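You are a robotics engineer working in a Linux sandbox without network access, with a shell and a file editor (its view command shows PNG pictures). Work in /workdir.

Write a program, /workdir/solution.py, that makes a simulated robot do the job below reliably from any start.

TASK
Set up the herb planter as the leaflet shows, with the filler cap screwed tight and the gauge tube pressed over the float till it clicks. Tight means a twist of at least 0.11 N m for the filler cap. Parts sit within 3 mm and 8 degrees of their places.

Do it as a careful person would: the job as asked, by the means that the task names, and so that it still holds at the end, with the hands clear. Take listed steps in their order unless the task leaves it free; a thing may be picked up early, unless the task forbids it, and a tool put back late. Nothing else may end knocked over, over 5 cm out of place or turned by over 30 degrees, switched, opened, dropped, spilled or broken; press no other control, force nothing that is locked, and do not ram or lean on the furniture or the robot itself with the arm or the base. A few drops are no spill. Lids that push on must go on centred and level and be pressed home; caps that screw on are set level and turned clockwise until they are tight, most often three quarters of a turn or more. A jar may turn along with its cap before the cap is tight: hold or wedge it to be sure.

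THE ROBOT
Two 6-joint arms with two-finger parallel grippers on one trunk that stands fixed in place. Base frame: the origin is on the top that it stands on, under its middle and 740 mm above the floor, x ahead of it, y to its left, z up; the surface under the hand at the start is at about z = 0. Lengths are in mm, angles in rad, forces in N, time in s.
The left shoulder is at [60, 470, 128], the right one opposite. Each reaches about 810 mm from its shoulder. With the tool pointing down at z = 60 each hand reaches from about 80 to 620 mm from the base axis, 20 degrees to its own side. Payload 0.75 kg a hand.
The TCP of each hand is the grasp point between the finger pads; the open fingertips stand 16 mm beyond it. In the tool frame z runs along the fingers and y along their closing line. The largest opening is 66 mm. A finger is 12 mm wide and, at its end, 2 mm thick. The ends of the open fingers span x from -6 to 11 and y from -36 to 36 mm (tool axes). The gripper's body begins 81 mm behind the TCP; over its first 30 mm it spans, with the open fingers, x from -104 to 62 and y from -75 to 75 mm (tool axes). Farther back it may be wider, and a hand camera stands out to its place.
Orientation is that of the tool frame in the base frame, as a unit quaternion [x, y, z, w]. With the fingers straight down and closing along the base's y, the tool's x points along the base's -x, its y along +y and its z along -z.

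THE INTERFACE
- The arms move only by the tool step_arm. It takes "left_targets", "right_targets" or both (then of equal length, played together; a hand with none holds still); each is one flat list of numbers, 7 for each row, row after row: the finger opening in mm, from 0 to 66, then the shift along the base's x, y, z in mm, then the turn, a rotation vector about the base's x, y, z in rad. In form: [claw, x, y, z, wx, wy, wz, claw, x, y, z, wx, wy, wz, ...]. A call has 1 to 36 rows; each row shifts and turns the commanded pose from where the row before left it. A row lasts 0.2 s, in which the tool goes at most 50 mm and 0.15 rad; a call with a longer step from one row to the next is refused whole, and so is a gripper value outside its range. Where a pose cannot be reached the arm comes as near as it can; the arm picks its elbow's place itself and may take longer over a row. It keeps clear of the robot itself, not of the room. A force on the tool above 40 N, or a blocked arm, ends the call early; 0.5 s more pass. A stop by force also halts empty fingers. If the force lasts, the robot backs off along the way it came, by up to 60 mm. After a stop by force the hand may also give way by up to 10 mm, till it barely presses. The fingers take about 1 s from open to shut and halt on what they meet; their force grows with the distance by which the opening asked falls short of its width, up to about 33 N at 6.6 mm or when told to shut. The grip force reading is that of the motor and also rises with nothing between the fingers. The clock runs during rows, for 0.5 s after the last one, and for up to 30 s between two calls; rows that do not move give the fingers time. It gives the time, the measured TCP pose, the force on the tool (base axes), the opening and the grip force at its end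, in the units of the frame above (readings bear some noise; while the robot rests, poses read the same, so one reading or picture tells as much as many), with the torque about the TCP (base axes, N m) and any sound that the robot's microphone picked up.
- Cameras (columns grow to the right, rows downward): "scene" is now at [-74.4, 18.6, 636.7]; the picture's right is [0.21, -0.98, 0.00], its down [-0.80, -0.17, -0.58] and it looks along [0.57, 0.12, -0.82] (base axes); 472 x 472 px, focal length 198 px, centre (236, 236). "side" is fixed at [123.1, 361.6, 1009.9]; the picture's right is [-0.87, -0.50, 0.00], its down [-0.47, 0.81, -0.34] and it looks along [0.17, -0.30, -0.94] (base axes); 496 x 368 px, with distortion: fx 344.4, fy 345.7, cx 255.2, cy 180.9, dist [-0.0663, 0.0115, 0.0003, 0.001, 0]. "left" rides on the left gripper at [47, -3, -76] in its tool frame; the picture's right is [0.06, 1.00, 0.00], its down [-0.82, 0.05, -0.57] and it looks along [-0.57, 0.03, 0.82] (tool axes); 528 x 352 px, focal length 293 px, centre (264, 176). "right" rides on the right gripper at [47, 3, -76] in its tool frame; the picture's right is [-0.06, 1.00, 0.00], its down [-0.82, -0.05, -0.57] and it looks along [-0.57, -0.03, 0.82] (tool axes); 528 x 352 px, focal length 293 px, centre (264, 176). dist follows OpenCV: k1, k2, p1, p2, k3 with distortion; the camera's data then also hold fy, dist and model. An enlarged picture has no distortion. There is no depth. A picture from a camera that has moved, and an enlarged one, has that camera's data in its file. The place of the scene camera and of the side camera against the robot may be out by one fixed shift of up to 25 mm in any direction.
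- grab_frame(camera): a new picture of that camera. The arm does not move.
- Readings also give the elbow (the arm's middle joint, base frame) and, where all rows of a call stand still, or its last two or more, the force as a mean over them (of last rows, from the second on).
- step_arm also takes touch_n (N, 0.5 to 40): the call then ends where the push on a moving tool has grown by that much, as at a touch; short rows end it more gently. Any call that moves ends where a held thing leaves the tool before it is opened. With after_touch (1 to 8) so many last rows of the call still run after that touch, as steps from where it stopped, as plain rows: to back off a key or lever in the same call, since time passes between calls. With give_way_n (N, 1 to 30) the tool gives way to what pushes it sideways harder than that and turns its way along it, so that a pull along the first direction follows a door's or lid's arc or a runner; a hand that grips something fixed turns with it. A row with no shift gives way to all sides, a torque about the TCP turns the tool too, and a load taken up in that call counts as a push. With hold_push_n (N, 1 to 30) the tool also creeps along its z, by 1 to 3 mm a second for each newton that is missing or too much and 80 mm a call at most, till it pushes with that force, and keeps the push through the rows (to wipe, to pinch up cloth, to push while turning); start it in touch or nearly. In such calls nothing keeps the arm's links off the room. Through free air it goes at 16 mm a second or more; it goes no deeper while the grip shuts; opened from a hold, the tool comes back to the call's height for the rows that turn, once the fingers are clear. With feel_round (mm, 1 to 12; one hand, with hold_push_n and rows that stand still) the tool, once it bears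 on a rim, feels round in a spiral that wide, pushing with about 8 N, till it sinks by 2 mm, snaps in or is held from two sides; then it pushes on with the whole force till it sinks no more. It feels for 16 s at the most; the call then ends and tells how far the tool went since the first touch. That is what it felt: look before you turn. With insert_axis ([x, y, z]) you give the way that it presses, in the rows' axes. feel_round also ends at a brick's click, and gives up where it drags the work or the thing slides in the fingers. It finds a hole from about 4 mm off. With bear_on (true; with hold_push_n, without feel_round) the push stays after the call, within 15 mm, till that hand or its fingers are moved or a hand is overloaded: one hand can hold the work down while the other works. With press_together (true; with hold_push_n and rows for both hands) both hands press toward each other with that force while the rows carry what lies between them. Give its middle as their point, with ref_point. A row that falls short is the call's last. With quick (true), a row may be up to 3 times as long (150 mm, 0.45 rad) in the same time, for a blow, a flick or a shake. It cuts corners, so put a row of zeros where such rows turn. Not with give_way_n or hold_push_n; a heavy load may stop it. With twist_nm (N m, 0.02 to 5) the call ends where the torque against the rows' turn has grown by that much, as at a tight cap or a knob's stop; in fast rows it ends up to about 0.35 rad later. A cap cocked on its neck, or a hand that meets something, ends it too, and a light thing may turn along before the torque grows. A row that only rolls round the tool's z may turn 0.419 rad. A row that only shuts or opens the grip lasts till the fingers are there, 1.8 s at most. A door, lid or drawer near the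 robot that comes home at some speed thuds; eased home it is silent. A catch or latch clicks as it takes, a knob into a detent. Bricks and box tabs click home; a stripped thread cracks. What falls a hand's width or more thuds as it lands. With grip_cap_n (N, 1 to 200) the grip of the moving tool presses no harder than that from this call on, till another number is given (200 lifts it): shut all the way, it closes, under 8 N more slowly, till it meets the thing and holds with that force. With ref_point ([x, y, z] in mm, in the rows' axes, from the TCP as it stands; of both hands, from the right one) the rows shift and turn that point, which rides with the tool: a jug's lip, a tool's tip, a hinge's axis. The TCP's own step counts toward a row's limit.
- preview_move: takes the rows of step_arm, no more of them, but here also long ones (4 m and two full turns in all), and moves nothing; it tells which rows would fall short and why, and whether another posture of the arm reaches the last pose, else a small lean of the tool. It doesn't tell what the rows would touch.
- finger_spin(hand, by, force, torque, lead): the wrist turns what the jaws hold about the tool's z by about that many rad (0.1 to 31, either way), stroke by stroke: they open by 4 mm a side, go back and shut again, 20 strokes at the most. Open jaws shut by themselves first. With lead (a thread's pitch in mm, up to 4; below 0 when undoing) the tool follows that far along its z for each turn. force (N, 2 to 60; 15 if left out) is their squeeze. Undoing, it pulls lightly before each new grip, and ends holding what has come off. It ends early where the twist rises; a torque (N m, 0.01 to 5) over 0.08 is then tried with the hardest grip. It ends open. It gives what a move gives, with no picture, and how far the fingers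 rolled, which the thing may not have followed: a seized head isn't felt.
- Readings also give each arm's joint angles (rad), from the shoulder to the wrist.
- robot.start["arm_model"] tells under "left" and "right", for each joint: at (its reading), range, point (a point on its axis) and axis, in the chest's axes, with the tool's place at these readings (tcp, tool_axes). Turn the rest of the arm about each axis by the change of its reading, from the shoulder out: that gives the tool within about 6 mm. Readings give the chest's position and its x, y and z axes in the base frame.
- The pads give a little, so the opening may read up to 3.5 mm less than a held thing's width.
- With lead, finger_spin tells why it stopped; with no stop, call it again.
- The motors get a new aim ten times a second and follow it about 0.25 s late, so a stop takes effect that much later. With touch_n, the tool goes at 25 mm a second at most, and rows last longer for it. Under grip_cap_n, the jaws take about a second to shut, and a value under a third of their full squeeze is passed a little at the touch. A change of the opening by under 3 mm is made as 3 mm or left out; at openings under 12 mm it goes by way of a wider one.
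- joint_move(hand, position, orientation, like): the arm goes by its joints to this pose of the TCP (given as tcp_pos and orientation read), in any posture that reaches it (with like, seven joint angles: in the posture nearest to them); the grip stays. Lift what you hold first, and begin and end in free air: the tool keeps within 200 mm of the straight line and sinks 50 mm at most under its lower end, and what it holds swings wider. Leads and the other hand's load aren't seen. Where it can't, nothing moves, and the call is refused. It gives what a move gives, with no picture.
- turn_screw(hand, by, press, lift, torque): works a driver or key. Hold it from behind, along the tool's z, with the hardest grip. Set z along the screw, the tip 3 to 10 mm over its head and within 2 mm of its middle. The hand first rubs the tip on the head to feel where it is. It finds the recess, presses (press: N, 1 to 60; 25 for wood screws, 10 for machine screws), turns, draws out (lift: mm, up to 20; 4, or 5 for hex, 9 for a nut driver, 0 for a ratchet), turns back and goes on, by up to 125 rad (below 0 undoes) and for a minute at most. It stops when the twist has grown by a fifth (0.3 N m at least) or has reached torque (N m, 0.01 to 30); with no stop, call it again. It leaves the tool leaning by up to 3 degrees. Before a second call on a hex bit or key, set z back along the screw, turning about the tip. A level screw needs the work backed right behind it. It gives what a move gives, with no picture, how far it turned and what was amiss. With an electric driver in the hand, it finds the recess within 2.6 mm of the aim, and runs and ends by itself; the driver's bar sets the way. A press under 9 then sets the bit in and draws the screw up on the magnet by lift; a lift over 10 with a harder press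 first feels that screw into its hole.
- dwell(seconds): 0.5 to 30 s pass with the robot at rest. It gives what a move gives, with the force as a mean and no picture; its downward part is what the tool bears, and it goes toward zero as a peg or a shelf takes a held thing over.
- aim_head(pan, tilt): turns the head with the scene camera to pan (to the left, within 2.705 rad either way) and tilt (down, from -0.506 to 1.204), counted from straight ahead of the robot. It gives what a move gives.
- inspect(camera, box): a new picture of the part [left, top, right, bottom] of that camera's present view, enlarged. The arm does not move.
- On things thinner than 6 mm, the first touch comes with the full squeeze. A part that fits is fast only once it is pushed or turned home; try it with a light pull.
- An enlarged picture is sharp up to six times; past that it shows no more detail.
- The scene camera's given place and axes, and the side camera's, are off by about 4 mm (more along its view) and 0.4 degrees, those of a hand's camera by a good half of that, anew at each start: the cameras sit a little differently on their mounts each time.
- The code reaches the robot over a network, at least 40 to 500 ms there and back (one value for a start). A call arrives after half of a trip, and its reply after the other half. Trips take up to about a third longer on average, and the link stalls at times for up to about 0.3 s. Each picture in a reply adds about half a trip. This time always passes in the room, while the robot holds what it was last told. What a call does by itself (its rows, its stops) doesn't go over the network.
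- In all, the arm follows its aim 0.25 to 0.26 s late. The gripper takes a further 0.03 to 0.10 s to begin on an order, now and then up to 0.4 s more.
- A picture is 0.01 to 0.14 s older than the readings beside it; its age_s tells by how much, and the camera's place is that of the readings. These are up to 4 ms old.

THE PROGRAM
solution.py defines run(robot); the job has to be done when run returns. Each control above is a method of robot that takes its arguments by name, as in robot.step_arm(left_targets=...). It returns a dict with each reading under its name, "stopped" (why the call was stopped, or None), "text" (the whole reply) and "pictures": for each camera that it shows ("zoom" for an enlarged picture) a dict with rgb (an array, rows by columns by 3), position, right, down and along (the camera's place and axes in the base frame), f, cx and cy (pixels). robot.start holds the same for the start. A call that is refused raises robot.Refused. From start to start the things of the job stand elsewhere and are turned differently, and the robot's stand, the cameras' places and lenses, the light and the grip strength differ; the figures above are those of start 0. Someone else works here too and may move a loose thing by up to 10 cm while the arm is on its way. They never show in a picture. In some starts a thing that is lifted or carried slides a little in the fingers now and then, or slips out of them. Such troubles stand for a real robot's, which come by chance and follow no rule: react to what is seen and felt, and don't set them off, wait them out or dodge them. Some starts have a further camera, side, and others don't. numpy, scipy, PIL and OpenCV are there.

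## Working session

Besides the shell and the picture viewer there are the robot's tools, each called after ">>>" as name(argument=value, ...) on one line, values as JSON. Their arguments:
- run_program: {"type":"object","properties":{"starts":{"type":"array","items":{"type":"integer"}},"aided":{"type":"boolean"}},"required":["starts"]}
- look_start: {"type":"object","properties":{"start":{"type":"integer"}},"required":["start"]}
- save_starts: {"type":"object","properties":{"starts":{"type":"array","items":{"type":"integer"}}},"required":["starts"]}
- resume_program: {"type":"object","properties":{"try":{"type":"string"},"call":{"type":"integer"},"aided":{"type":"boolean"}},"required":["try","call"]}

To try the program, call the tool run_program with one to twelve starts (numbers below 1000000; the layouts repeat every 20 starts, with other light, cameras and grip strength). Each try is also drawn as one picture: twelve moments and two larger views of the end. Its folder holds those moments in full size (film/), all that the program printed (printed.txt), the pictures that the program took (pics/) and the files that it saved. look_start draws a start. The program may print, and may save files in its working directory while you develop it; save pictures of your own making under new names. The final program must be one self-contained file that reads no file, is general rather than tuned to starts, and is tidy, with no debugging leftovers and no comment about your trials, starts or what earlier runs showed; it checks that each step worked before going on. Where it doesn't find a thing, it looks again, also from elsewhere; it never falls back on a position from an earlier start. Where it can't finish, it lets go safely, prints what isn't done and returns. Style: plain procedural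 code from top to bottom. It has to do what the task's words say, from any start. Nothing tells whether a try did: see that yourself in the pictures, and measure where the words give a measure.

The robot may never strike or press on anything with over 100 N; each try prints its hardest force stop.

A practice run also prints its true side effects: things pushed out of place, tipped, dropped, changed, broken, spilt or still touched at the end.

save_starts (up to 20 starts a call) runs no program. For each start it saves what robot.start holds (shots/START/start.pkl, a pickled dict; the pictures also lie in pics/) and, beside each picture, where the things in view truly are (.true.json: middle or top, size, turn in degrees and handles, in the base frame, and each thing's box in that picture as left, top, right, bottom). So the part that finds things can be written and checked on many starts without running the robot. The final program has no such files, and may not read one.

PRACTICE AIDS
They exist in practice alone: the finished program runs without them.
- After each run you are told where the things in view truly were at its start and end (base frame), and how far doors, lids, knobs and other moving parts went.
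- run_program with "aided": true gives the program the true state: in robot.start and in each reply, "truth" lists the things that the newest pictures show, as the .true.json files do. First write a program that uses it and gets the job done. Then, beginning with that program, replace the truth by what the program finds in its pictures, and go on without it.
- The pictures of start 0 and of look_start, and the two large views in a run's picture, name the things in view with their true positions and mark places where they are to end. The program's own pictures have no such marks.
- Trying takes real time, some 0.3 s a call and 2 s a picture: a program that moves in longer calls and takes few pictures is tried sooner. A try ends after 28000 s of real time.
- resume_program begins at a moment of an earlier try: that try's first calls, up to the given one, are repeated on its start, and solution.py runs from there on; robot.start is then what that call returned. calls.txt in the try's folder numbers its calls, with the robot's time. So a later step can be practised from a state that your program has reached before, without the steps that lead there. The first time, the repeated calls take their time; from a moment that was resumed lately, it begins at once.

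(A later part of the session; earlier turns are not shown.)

>>> run_program(starts=[160,161,162,163,164,165,166,167,168,169,170,171], aided=true)

```text
start 160: the program ran to its end; ended at 1025 s after 782 calls; force stops 0; side effects: none; picture: runs/023_start160/film.png
truly, at the start (base frame, mm): herb planter middle [397.0, 97.0, 35.0], turned 109.0 degrees; orange basil pot middle [358.0, 384.0, 35.0], turned -90.0 degrees; orange basil marker middle [272.0, 478.0, 45.0], turned -90.0 degrees; small cloche middle [464.0, -182.0, 37.0], turned -98.0 degrees; blue parsley pot middle [273.0, 383.0, 35.0], turned -90.0 degrees; blue parsley marker middle [442.0, 480.0, 45.0], turned -90.0 degrees; small cloche middle [380.0, -169.0, 37.0], turned -98.0 degrees; yellow chives pot middle [443.0, 385.0, 35.0], turned -90.0 degrees; yellow chives marker middle [357.0, 479.0, 45.0], turned -90.0 degrees; small cloche middle [296.0, -157.0, 37.0], turned -98.0 degrees; red-tipped float middle [366.0, -263.0, 35.0], turned -98.0 degrees; gauge tube middle [450.0, -276.0, 38.0], turned -98.0 degrees; filler cap middle [282.0, -251.0, 13.0], turned -98.0 degrees; grey parts tray middle [374.0, -209.0, 8.0], turned -98.0 degrees; grey parts tray middle [358.0, 424.0, 10.0], turned -90.0 degrees
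truly, at the end (base frame, mm): herb planter middle [398.0, 98.0, 35.0], turned 109.0 degrees; orange basil pot middle [446.0, 3.0, 52.0], turned -148.0 degrees; orange basil marker middle [396.0, -14.0, 96.0], turned 109.0 degrees; small cloche middle [446.0, 2.0, 88.0], turned -66.0 degrees; blue parsley pot middle [424.0, 70.0, 52.0], turned -70.0 degrees; blue parsley marker middle [374.0, 52.0, 96.0], turned -71.0 degrees; small cloche middle [424.0, 70.0, 88.0], turned -26.0 degrees; yellow chives pot middle [401.0, 137.0, 52.0], turned -77.0 degrees; yellow chives marker middle [352.0, 119.0, 96.0], turned -72.0 degrees; small cloche middle [401.0, 137.0, 88.0], turned -65.0 degrees; red-tipped float middle [335.0, 193.0, 74.0], turned -21.0 degrees; gauge tube middle [335.0, 193.0, 89.0], turned 2.0 degrees; filler cap middle [387.0, 210.0, 65.0], turned 18.0 degrees; grey parts tray middle [358.0, 424.0, 10.0], turned -89.0 degrees; grey parts tray middle [374.0, -209.0, 8.0], turned -98.0 degrees

start 161: the program ran to its end; ended at 1014 s after 751 calls; force stops 0; side effects: none; picture: runs/023_start161/film.png
truly, at the start (base frame, mm): herb planter middle [370.0, 114.0, 35.0], turned -96.0 degrees; orange basil pot middle [368.0, 365.0, 35.0], turned -84.0 degrees; orange basil marker middle [273.0, 450.0, 45.0], turned -84.0 degrees; small cloche middle [458.0, -167.0, 37.0], turned -94.0 degrees; blue parsley pot middle [284.0, 356.0, 35.0], turned -84.0 degrees; blue parsley marker middle [442.0, 469.0, 45.0], turned -84.0 degrees; small cloche middle [373.0, -161.0, 37.0], turned -94.0 degrees; yellow chives pot middle [453.0, 374.0, 35.0], turned -84.0 degrees; yellow chives marker middle [358.0, 460.0, 45.0], turned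 -84.0 degrees; small cloche middle [289.0, -155.0, 37.0], turned -94.0 degrees; red-tipped float middle [367.0, -256.0, 35.0], turned -94.0 degrees; gauge tube middle [452.0, -261.0, 38.0], turned -94.0 degrees; filler cap middle [282.0, -250.0, 13.0], turned -94.0 degrees; grey parts tray middle [371.0, -201.0, 8.0], turned -94.0 degrees; planter leaflet middle [621.0, 96.0, 133.0], turned -90.0 degrees; grey parts tray middle [364.0, 405.0, 10.0], turned -84.0 degrees
truly, at the end (base frame, mm): herb planter middle [366.0, 117.0, 35.0], turned -98.0 degrees; orange basil pot middle [364.0, 224.0, 52.0], turned -77.0 degrees; orange basil marker middle [417.0, 216.0, 96.0], turned -97.0 degrees; small cloche middle [365.0, 224.0, 88.0], turned -13.0 degrees; blue parsley pot middle [354.0, 154.0, 52.0], turned -103.0 degrees; blue parsley marker middle [408.0, 147.0, 96.0], turned -98.0 degrees; small cloche middle [354.0, 154.0, 88.0], turned -32.0 degrees; yellow chives pot middle [346.0, 85.0, 52.0], turned -94.0 degrees; yellow chives marker middle [398.0, 77.0, 96.0], turned -97.0 degrees; small cloche middle [347.0, 85.0, 88.0], turned -47.0 degrees; red-tipped float middle [380.0, 4.0, 74.0], turned -131.0 degrees; gauge tube middle [380.0, 4.0, 89.0], turned -79.0 degrees; filler cap middle [325.0, 11.0, 65.0], turned -67.0 degrees; grey parts tray middle [370.0, -201.0, 8.0], turned -94.0 degrees; grey parts tray middle [361.0, 404.0, 10.0], turned -83.0 degrees
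float: it is not in the fingers

start 162: the program ran to its end; ended at 581 s after 314 calls; force stops 0; side effects: none; picture: runs/023_start162/film.png
truly, at the start (base frame, mm): herb planter middle [363.0, 149.0, 35.0], turned 163.0 degrees; orange basil pot middle [364.0, 344.0, 35.0], turned -93.0 degrees; orange basil marker middle [284.0, 444.0, 45.0], turned -93.0 degrees; small cloche middle [467.0, -176.0, 37.0], turned -91.0 degrees; blue parsley pot middle [279.0, 349.0, 35.0], turned -93.0 degrees; blue parsley marker middle [453.0, 435.0, 45.0], turned -93.0 degrees; small cloche middle [382.0, -174.0, 37.0], turned -91.0 degrees; yellow chives pot middle [448.0, 340.0, 35.0], turned -93.0 degrees; yellow chives marker middle [369.0, 439.0, 45.0], turned -93.0 degrees; small cloche middle [297.0, -172.0, 37.0], turned -91.0 degrees; red-tipped float middle [380.0, -269.0, 35.0], turned -91.0 degrees; gauge tube middle [465.0, -271.0, 38.0], turned -91.0 degrees; filler cap middle [295.0, -267.0, 13.0], turned -91.0 degrees; grey parts tray middle [381.0, -214.0, 8.0], turned -91.0 degrees; planter leaflet middle [630.0, 100.0, 133.0], turned -90.0 degrees; grey parts tray middle [366.0, 384.0, 10.0], turned -93.0 degrees
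truly, at the end (base frame, mm): herb planter middle [366.0, 155.0, 35.0], turned 160.0 degrees; orange basil pot middle [470.0, 134.0, 52.0], turned -119.0 degrees; orange basil marker middle [284.0, 444.0, 45.0], turned -93.0 degrees; small cloche middle [467.0, -176.0, 37.0], turned -91.0 degrees; blue parsley pot middle [405.0, 158.0, 52.0], turned -118.0 degrees; blue parsley marker middle [453.0, 435.0, 45.0], turned -93.0 degrees; small cloche middle [382.0, -174.0, 37.0], turned -91.0 degrees; yellow chives pot middle [333.0, 254.0, 23.0], turned -123.0 degrees; yellow chives marker middle [369.0, 440.0, 45.0], turned -93.0 degrees; small cloche middle [297.0, -172.0, 37.0], turned -91.0 degrees; red-tipped float middle [380.0, -269.0, 35.0], turned -91.0 degrees; gauge tube middle [465.0, -271.0, 38.0], turned -91.0 degrees; filler cap middle [271.0, 217.0, 65.0], turned 8.0 degrees; grey parts tray middle [381.0, -214.0, 8.0], turned -91.0 degrees; grey parts tray middle [366.0, 385.0, 10.0], turned -93.0 degrees
yellow pot: stopped in row 6 (left hand): the held thing left the tool; the commanded pose is now the measured one
yellow pot: no grip brings it to its place
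yellow pot: no grip brings it to its place
yellow pot: no grip brings it to its place
yellow pot: no grip brings it to its place
yellow pot: no grip brings it to its place
yellow pot: no grip brings it to its place
yellow pot: no grip brings it to its place
yellow pot: no grip brings it to its place
yellow pot: no grip brings it to its place
the yellow pot does not get into its place
Not done: yellow pot, orange marker, blue marker, yellow marker, cloche 1, cloche 2, cloche 3, float, tube

start 163: the program ran to its end; ended at 1127 s after 678 calls; force stops 0; side effects: none; picture: runs/023_start163/film.png
truly, at the start (base frame, mm): herb planter middle [387.0, 110.0, 35.0], turned -98.0 degrees; orange basil pot middle [368.0, 348.0, 35.0], turned -92.0 degrees; orange basil marker middle [286.0, 446.0, 45.0], turned -92.0 degrees; small cloche middle [445.0, -150.0, 37.0], turned -90.0 degrees; blue parsley pot middle [283.0, 351.0, 35.0], turned -92.0 degrees; blue parsley marker middle [456.0, 440.0, 45.0], turned -92.0 degrees; small cloche middle [360.0, -150.0, 37.0], turned -90.0 degrees; yellow chives pot middle [453.0, 345.0, 35.0], turned -92.0 degrees; yellow chives marker middle [371.0, 443.0, 45.0], turned -92.0 degrees; small cloche middle [275.0, -150.0, 37.0], turned -90.0 degrees; red-tipped float middle [360.0, -245.0, 35.0], turned -90.0 degrees; gauge tube middle [445.0, -245.0, 38.0], turned -90.0 degrees; filler cap middle [275.0, -245.0, 13.0], turned -90.0 degrees; grey parts tray middle [360.0, -190.0, 8.0], turned -90.0 degrees; planter leaflet middle [621.0, 138.0, 133.0], turned -88.0 degrees; grey parts tray middle [369.0, 388.0, 10.0], turned -92.0 degrees
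truly, at the end (base frame, mm): herb planter middle [379.0, 112.0, 35.0], turned -102.0 degrees; orange basil pot middle [384.0, 218.0, 52.0], turned -77.0 degrees; orange basil marker middle [436.0, 207.0, 96.0], turned -100.0 degrees; small cloche middle [384.0, 218.0, 88.0], turned -9.0 degrees; blue parsley pot middle [371.0, 150.0, 52.0], turned -99.0 degrees; blue parsley marker middle [420.0, 139.0, 96.0], turned 78.0 degrees; small cloche middle [356.0, 80.0, 88.0], turned -47.0 degrees; yellow chives pot middle [356.0, 81.0, 52.0], turned -100.0 degrees; yellow chives marker middle [409.0, 70.0, 96.0], turned -101.0 degrees; small cloche middle [372.0, 150.0, 88.0], turned -55.0 degrees; red-tipped float middle [385.0, -2.0, 74.0], turned -25.0 degrees; gauge tube middle [386.0, -2.0, 89.0], turned -58.0 degrees; filler cap middle [332.0, 9.0, 65.0], turned 42.0 degrees; grey parts tray middle [359.0, -191.0, 8.0], turned -90.0 degrees; grey parts tray middle [367.0, 388.0, 10.0], turned -92.0 degrees
cloche 3: it is not where it was

start 164: the program ran to its end; ended at 1186 s after 724 calls; force stops 0; side effects: none; picture: runs/023_start164/film.png
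truly, at the start (base frame, mm): herb planter middle [296.0, 159.0, 35.0], turned -162.0 degrees; orange basil pot middle [358.0, 359.0, 35.0], turned -88.0 degrees; orange basil marker middle [271.0, 451.0, 45.0], turned -88.0 degrees; small cloche middle [445.0, -150.0, 37.0], turned -90.0 degrees; blue parsley pot middle [273.0, 356.0, 35.0], turned -88.0 degrees; blue parsley marker middle [440.0, 457.0, 45.0], turned -88.0 degrees; small cloche middle [360.0, -150.0, 37.0], turned -90.0 degrees; yellow chives pot middle [443.0, 362.0, 35.0], turned -88.0 degrees; yellow chives marker middle [356.0, 454.0, 45.0], turned -88.0 degrees; small cloche middle [275.0, -150.0, 37.0], turned -90.0 degrees; red-tipped float middle [360.0, -245.0, 35.0], turned -90.0 degrees; gauge tube middle [445.0, -245.0, 38.0], turned -90.0 degrees; filler cap middle [275.0, -245.0, 13.0], turned -90.0 degrees; grey parts tray middle [360.0, -190.0, 8.0], turned -90.0 degrees; planter leaflet middle [616.0, 164.0, 133.0], turned -88.0 degrees; grey parts tray middle [357.0, 399.0, 10.0], turned -88.0 degrees
truly, at the end (base frame, mm): herb planter middle [295.0, 161.0, 35.0], turned -163.0 degrees; orange basil pot middle [391.0, 208.0, 52.0], turned -85.0 degrees; orange basil marker middle [407.0, 157.0, 96.0], turned 17.0 degrees; small cloche middle [325.0, 188.0, 88.0], turned -19.0 degrees; blue parsley pot middle [325.0, 187.0, 52.0], turned -69.0 degrees; blue parsley marker middle [340.0, 136.0, 96.0], turned 17.0 degrees; small cloche middle [258.0, 167.0, 88.0], turned -47.0 degrees; yellow chives pot middle [258.0, 167.0, 52.0], turned -81.0 degrees; yellow chives marker middle [273.0, 116.0, 96.0], turned 17.0 degrees; small cloche middle [392.0, 208.0, 88.0], turned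 -36.0 degrees; red-tipped float middle [199.0, 101.0, 74.0], turned 1.0 degrees; gauge tube middle [199.0, 101.0, 89.0], turned -93.0 degrees; filler cap middle [183.0, 154.0, 65.0], turned -123.0 degrees; grey parts tray middle [359.0, -191.0, 8.0], turned -90.0 degrees; grey parts tray middle [355.0, 399.0, 10.0], turned -88.0 degrees
cloche 2: it is not where it was

start 165: the program ran to its end; ended at 1254 s after 800 calls; force stops 0; side effects: none; picture: runs/023_start165/film.png
truly, at the start (base frame, mm): herb planter middle [291.0, 127.0, 35.0], turned -7.0 degrees; orange basil pot middle [365.0, 345.0, 35.0], turned -93.0 degrees; orange basil marker middle [286.0, 445.0, 45.0], turned -93.0 degrees; small cloche middle [445.0, -150.0, 37.0], turned -90.0 degrees; blue parsley pot middle [281.0, 350.0, 35.0], turned -93.0 degrees; blue parsley marker middle [455.0, 435.0, 45.0], turned -93.0 degrees; small cloche middle [360.0, -150.0, 37.0], turned -90.0 degrees; yellow chives pot middle [450.0, 340.0, 35.0], turned -93.0 degrees; yellow chives marker middle [371.0, 440.0, 45.0], turned -93.0 degrees; small cloche middle [275.0, -150.0, 37.0], turned -90.0 degrees; red-tipped float middle [360.0, -245.0, 35.0], turned -90.0 degrees; gauge tube middle [445.0, -245.0, 38.0], turned -90.0 degrees; filler cap middle [275.0, -245.0, 13.0], turned -90.0 degrees; grey parts tray middle [360.0, -190.0, 8.0], turned -90.0 degrees; planter leaflet middle [630.0, 104.0, 133.0], turned -90.0 degrees; grey parts tray middle [368.0, 385.0, 10.0], turned -93.0 degrees
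truly, at the end (base frame, mm): herb planter middle [294.0, 131.0, 35.0], turned -6.0 degrees; orange basil pot middle [189.0, 126.0, 52.0], turned -113.0 degrees; orange basil marker middle [194.0, 178.0, 96.0], turned -6.0 degrees; small cloche middle [188.0, 127.0, 88.0], turned -46.0 degrees; blue parsley pot middle [257.0, 119.0, 52.0], turned -105.0 degrees; blue parsley marker middle [263.0, 171.0, 96.0], turned -6.0 degrees; small cloche middle [327.0, 112.0, 88.0], turned -37.0 degrees; yellow chives pot middle [327.0, 111.0, 52.0], turned -98.0 degrees; yellow chives marker middle [333.0, 163.0, 96.0], turned -6.0 degrees; small cloche middle [257.0, 119.0, 88.0], turned -64.0 degrees; red-tipped float middle [407.0, 148.0, 74.0], turned 0.0 degrees; gauge tube middle [407.0, 148.0, 89.0], turned -21.0 degrees; filler cap middle [401.0, 93.0, 65.0], turned -48.0 degrees; grey parts tray middle [360.0, -190.0, 8.0], turned -90.0 degrees; grey parts tray middle [367.0, 385.0, 10.0], turned -93.0 degrees

start 166: the program ran to its end; ended at 886 s after 697 calls; force stops 0; side effects: none; picture: runs/023_start166/film.png
truly, at the start (base frame, mm): herb planter middle [348.0, 116.0, 35.0], turned -86.0 degrees; orange basil pot middle [363.0, 376.0, 35.0], turned -95.0 degrees; orange basil marker middle [287.0, 478.0, 45.0], turned -95.0 degrees; small cloche middle [465.0, -197.0, 37.0], turned -95.0 degrees; blue parsley pot middle [278.0, 384.0, 35.0], turned -95.0 degrees; blue parsley marker middle [456.0, 462.0, 45.0], turned -95.0 degrees; small cloche middle [380.0, -188.0, 37.0], turned -95.0 degrees; yellow chives pot middle [447.0, 368.0, 35.0], turned -95.0 degrees; yellow chives marker middle [372.0, 470.0, 45.0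], turned -95.0 degrees; small cloche middle [295.0, -180.0, 37.0], turned -95.0 degrees; red-tipped float middle [371.0, -283.0, 35.0], turned -95.0 degrees; gauge tube middle [456.0, -291.0, 38.0], turned -95.0 degrees; filler cap middle [286.0, -275.0, 13.0], turned -95.0 degrees; grey parts tray middle [376.0, -228.0, 8.0], turned -95.0 degrees; planter leaflet middle [628.0, 190.0, 133.0], turned -90.0 degrees
truly, at the end (base frame, mm): herb planter middle [343.0, 115.0, 35.0], turned -87.0 degrees; orange basil pot middle [322.0, 219.0, 52.0], turned -91.0 degrees; orange basil marker middle [375.0, 221.0, 96.0], turned 93.0 degrees; small cloche middle [323.0, 219.0, 88.0], turned -25.0 degrees; blue parsley pot middle [325.0, 148.0, 52.0], turned -86.0 degrees; blue parsley marker middle [378.0, 152.0, 96.0], turned 93.0 degrees; small cloche middle [324.0, 148.0, 88.0], turned -30.0 degrees; yellow chives pot middle [329.0, 79.0, 52.0], turned -152.0 degrees; yellow chives marker middle [382.0, 82.0, 96.0], turned 92.0 degrees; small cloche middle [328.0, 80.0, 88.0], turned -50.0 degrees; red-tipped float middle [378.0, 6.0, 74.0], turned -112.0 degrees; gauge tube middle [378.0, 6.0, 89.0], turned -57.0 degrees; filler cap middle [323.0, 3.0, 65.0], turned -74.0 degrees; grey parts tray middle [376.0, -228.0, 8.0], turned -95.0 degrees; grey parts tray middle [364.0, 416.0, 10.0], turned -95.0 degrees

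start 167: the program ran to its end; ended at 1127 s after 798 calls; force stops 0; side effects: none; picture: runs/023_start167/film.png
truly, at the start (base frame, mm): herb planter middle [293.0, 181.0, 35.0], turned -2.0 degrees; orange basil pot middle [360.0, 358.0, 35.0], turned -89.0 degrees; orange basil marker middle [273.0, 451.0, 45.0], turned -89.0 degrees; small cloche middle [445.0, -150.0, 37.0], turned -90.0 degrees; blue parsley pot middle [275.0, 356.0, 35.0], turned -89.0 degrees; blue parsley marker middle [443.0, 455.0, 45.0], turned -89.0 degrees; small cloche middle [360.0, -150.0, 37.0], turned -90.0 degrees; yellow chives pot middle [445.0, 360.0, 35.0], turned -89.0 degrees; yellow chives marker middle [358.0, 453.0, 45.0], turned -89.0 degrees; small cloche middle [275.0, -150.0, 37.0], turned -90.0 degrees; red-tipped float middle [360.0, -245.0, 35.0], turned -90.0 degrees; gauge tube middle [445.0, -245.0, 38.0], turned -90.0 degrees; filler cap middle [275.0, -245.0, 13.0], turned -90.0 degrees; grey parts tray middle [360.0, -190.0, 8.0], turned -90.0 degrees; planter leaflet middle [610.0, 122.0, 133.0], turned -89.0 degrees; grey parts tray middle [359.0, 398.0, 10.0], turned -89.0 degrees
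truly, at the end (base frame, mm): herb planter middle [294.0, 188.0, 35.0], turned 1.0 degrees; orange basil pot middle [189.0, 171.0, 52.0], turned -106.0 degrees; orange basil marker middle [189.0, 223.0, 96.0], turned 0.0 degrees; small cloche middle [190.0, 170.0, 88.0], turned -28.0 degrees; blue parsley pot middle [260.0, 171.0, 52.0], turned -81.0 degrees; blue parsley marker middle [258.0, 224.0, 96.0], turned 1.0 degrees; small cloche middle [330.0, 172.0, 88.0], turned -34.0 degrees; yellow chives pot middle [330.0, 172.0, 52.0], turned -89.0 degrees; yellow chives marker middle [328.0, 225.0, 96.0], turned 1.0 degrees; small cloche middle [260.0, 170.0, 88.0], turned -61.0 degrees; red-tipped float middle [403.0, 218.0, 74.0], turned -13.0 degrees; gauge tube middle [404.0, 218.0, 89.0], turned -12.0 degrees; filler cap middle [404.0, 163.0, 65.0], turned 15.0 degrees; grey parts tray middle [360.0, -190.0, 8.0], turned -90.0 degrees; grey parts tray middle [359.0, 398.0, 10.0], turned -88.0 degrees
cloche 1: it is not where it was

start 168: the program ran to its end; ended at 876 s after 709 calls; force stops 0; side effects: none; picture: runs/023_start168/film.png
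truly, at the start (base frame, mm): herb planter middle [312.0, 92.0, 35.0], turned -83.0 degrees; orange basil pot middle [322.0, 329.0, 35.0], turned -87.0 degrees; orange basil marker middle [232.0, 420.0, 45.0], turned -87.0 degrees; small cloche middle [412.0, -182.0, 37.0], turned -89.0 degrees; blue parsley pot middle [237.0, 325.0, 35.0], turned -87.0 degrees; blue parsley marker middle [402.0, 428.0, 45.0], turned -87.0 degrees; small cloche middle [327.0, -183.0, 37.0], turned -89.0 degrees; yellow chives pot middle [407.0, 333.0, 35.0], turned -87.0 degrees; yellow chives marker middle [317.0, 424.0, 45.0], turned -87.0 degrees; small cloche middle [242.0, -184.0, 37.0], turned -89.0 degrees; red-tipped float middle [329.0, -278.0, 35.0], turned -89.0 degrees; gauge tube middle [414.0, -277.0, 38.0], turned -89.0 degrees; filler cap middle [244.0, -279.0, 13.0], turned -89.0 degrees; planter leaflet middle [582.0, 101.0, 133.0], turned -90.0 degrees; grey parts tray middle [328.0, -223.0, 8.0], turned -89.0 degrees; grey parts tray middle [320.0, 369.0, 10.0], turned -87.0 degrees
truly, at the end (base frame, mm): herb planter middle [308.0, 92.0, 35.0], turned -85.0 degrees; orange basil pot middle [281.0, 195.0, 52.0], turned -76.0 degrees; orange basil marker middle [335.0, 200.0, 96.0], turned -85.0 degrees; small cloche middle [281.0, 195.0, 88.0], turned -24.0 degrees; blue parsley pot middle [289.0, 126.0, 52.0], turned -87.0 degrees; blue parsley marker middle [341.0, 130.0, 96.0], turned -85.0 degrees; small cloche middle [295.0, 56.0, 88.0], turned -17.0 degrees; yellow chives pot middle [295.0, 56.0, 52.0], turned -76.0 degrees; yellow chives marker middle [348.0, 61.0, 96.0], turned -85.0 degrees; small cloche middle [289.0, 126.0, 88.0], turned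 -47.0 degrees; red-tipped float middle [347.0, -15.0, 74.0], turned -68.0 degrees; gauge tube middle [347.0, -15.0, 89.0], turned -63.0 degrees; filler cap middle [292.0, -20.0, 65.0], turned -126.0 degrees; grey parts tray middle [328.0, -223.0, 8.0], turned -89.0 degrees; grey parts tray middle [318.0, 369.0, 10.0], turned -87.0 degrees

start 169: the program ran to its end; ended at 1087 s after 669 calls; force stops 0; side effects: none; picture: runs/023_start169/film.png
truly, at the start (base frame, mm): herb planter middle [381.0, 84.0, 35.0], turned -92.0 degrees; orange basil pot middle [364.0, 366.0, 35.0], turned -92.0 degrees; orange basil marker middle [282.0, 464.0, 45.0], turned -92.0 degrees; small cloche middle [449.0, -160.0, 37.0], turned -92.0 degrees; blue parsley pot middle [279.0, 369.0, 35.0], turned -92.0 degrees; blue parsley marker middle [452.0, 459.0, 45.0], turned -92.0 degrees; small cloche middle [364.0, -158.0, 37.0], turned -92.0 degrees; yellow chives pot middle [449.0, 364.0, 35.0], turned -92.0 degrees; yellow chives marker middle [367.0, 461.0, 45.0], turned -92.0 degrees; small cloche middle [279.0, -156.0, 37.0], turned -92.0 degrees; red-tipped float middle [361.0, -253.0, 35.0], turned -92.0 degrees; gauge tube middle [446.0, -255.0, 38.0], turned -92.0 degrees; filler cap middle [277.0, -251.0, 13.0], turned -92.0 degrees; grey parts tray middle [363.0, -198.0, 8.0], turned -92.0 degrees; planter leaflet middle [635.0, 19.0, 133.0], turned -89.0 degrees; grey parts tray middle [366.0, 406.0, 10.0], turned -92.0 degrees
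truly, at the end (base frame, mm): herb planter middle [376.0, 85.0, 35.0], turned -94.0 degrees; orange basil pot middle [368.0, 190.0, 52.0], turned -98.0 degrees; orange basil marker middle [421.0, 186.0, 96.0], turned -94.0 degrees; small cloche middle [367.0, 190.0, 88.0], turned -33.0 degrees; blue parsley pot middle [363.0, 121.0, 52.0], turned -96.0 degrees; blue parsley marker middle [416.0, 117.0, 96.0], turned -94.0 degrees; small cloche middle [357.0, 51.0, 88.0], turned -38.0 degrees; yellow chives pot middle [357.0, 51.0, 52.0], turned -83.0 degrees; yellow chives marker middle [409.0, 47.0, 96.0], turned -94.0 degrees; small cloche middle [363.0, 121.0, 88.0], turned -43.0 degrees; red-tipped float middle [397.0, -27.0, 74.0], turned -26.0 degrees; gauge tube middle [396.0, -27.0, 89.0], turned -59.0 degrees; filler cap middle [342.0, -23.0, 65.0], turned -33.0 degrees; grey parts tray middle [365.0, 406.0, 10.0], turned -91.0 degrees; grey parts tray middle [363.0, -198.0, 8.0], turned -92.0 degrees

start 170: the program ran to its end; ended at 937 s after 706 calls; force stops 0; side effects: none; picture: runs/023_start170/film.png
truly, at the start (base frame, mm): herb planter middle [369.0, 110.0, 35.0], turned -104.0 degrees; orange basil pot middle [359.0, 383.0, 35.0], turned -89.0 degrees; orange basil marker middle [272.0, 476.0, 45.0], turned -89.0 degrees; small cloche middle [445.0, -174.0, 37.0], turned -89.0 degrees; blue parsley pot middle [274.0, 381.0, 35.0], turned -89.0 degrees; blue parsley marker middle [442.0, 479.0, 45.0], turned -89.0 degrees; small cloche middle [360.0, -175.0, 37.0], turned -89.0 degrees; yellow chives pot middle [444.0, 384.0, 35.0], turned -89.0 degrees; yellow chives marker middle [357.0, 478.0, 45.0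], turned -89.0 degrees; small cloche middle [275.0, -177.0, 37.0], turned -89.0 degrees; red-tipped float middle [361.0, -270.0, 35.0], turned -89.0 degrees; gauge tube middle [446.0, -269.0, 38.0], turned -89.0 degrees; filler cap middle [276.0, -272.0, 13.0], turned -89.0 degrees; grey parts tray middle [360.0, -215.0, 8.0], turned -89.0 degrees; grey parts tray middle [358.0, 423.0, 10.0], turned -89.0 degrees
truly, at the end (base frame, mm): herb planter middle [354.0, 112.0, 35.0], turned -109.0 degrees; orange basil pot middle [374.0, 216.0, 52.0], turned -79.0 degrees; orange basil marker middle [423.0, 199.0, 96.0], turned 71.0 degrees; small cloche middle [373.0, 216.0, 88.0], turned -5.0 degrees; blue parsley pot middle [351.0, 151.0, 52.0], turned -108.0 degrees; blue parsley marker middle [400.0, 133.0, 96.0], turned 72.0 degrees; small cloche middle [351.0, 151.0, 88.0], turned -29.0 degrees; yellow chives pot middle [327.0, 83.0, 52.0], turned -107.0 degrees; yellow chives marker middle [378.0, 66.0, 96.0], turned -108.0 degrees; small cloche middle [328.0, 83.0, 88.0], turned -44.0 degrees; red-tipped float middle [345.0, -2.0, 74.0], turned -115.0 degrees; gauge tube middle [346.0, -2.0, 89.0], turned -53.0 degrees; filler cap middle [294.0, 16.0, 65.0], turned -63.0 degrees; grey parts tray middle [359.0, -215.0, 8.0], turned -89.0 degrees; grey parts tray middle [356.0, 423.0, 10.0], turned -89.0 degrees

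start 171: the program ran to its end; ended at 327 s after 163 calls; force stops 0; side effects: none; picture: runs/023_start171/film.png
truly, at the start (base frame, mm): herb planter middle [326.0, 110.0, 35.0], turned -76.0 degrees; orange basil pot middle [321.0, 352.0, 35.0], turned -89.0 degrees; orange basil marker middle [234.0, 445.0, 45.0], turned -89.0 degrees; small cloche middle [395.0, -150.0, 37.0], turned -90.0 degrees; blue parsley pot middle [236.0, 350.0, 35.0], turned -89.0 degrees; blue parsley marker middle [404.0, 449.0, 45.0], turned -89.0 degrees; small cloche middle [310.0, -150.0, 37.0], turned -90.0 degrees; yellow chives pot middle [406.0, 354.0, 35.0], turned -89.0 degrees; yellow chives marker middle [319.0, 447.0, 45.0], turned -89.0 degrees; small cloche middle [225.0, -150.0, 37.0], turned -90.0 degrees; red-tipped float middle [310.0, -245.0, 35.0], turned -90.0 degrees; gauge tube middle [395.0, -245.0, 38.0], turned -90.0 degrees; filler cap middle [225.0, -245.0, 13.0], turned -90.0 degrees; grey parts tray middle [310.0, -190.0, 8.0], turned -90.0 degrees; grey parts tray middle [320.0, 392.0, 10.0], turned -89.0 degrees; planter leaflet middle [575.0, 133.0, 133.0], turned -92.0 degrees
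truly, at the end (base frame, mm): herb planter middle [326.0, 110.0, 35.0], turned -76.0 degrees; orange basil pot middle [321.0, 352.0, 35.0], turned -89.0 degrees; orange basil marker middle [234.0, 445.0, 45.0], turned -89.0 degrees; small cloche middle [395.0, -150.0, 37.0], turned -90.0 degrees; blue parsley pot middle [236.0, 350.0, 35.0], turned -89.0 degrees; blue parsley marker middle [404.0, 449.0, 45.0], turned -89.0 degrees; small cloche middle [310.0, -150.0, 37.0], turned -90.0 degrees; yellow chives pot middle [406.0, 354.0, 35.0], turned -89.0 degrees; yellow chives marker middle [319.0, 447.0, 45.0], turned -89.0 degrees; small cloche middle [225.0, -150.0, 37.0], turned -90.0 degrees; red-tipped float middle [310.0, -245.0, 35.0], turned -90.0 degrees; gauge tube middle [395.0, -245.0, 38.0], turned -90.0 degrees; filler cap middle [257.0, -200.0, 13.0], turned -85.0 degrees; grey parts tray middle [310.0, -190.0, 8.0], turned -90.0 degrees; grey parts tray middle [320.0, 392.0, 10.0], turned -89.0 degrees
cap: it is not where it was
cap: it is not where it was
cap: no grip brings it to its place
cap: it is not where it was
cap: it is not where it was
cap: it is not where it was
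cap: it is not where it was
cap: it is not where it was
cap: it is not where it was
cap: it is not where it was
the cap does not get into its place
Not done: cap, orange pot, blue pot, yellow pot, orange marker, blue marker, yellow marker, cloche 1, cloche 2, cloche 3, float, tube
```

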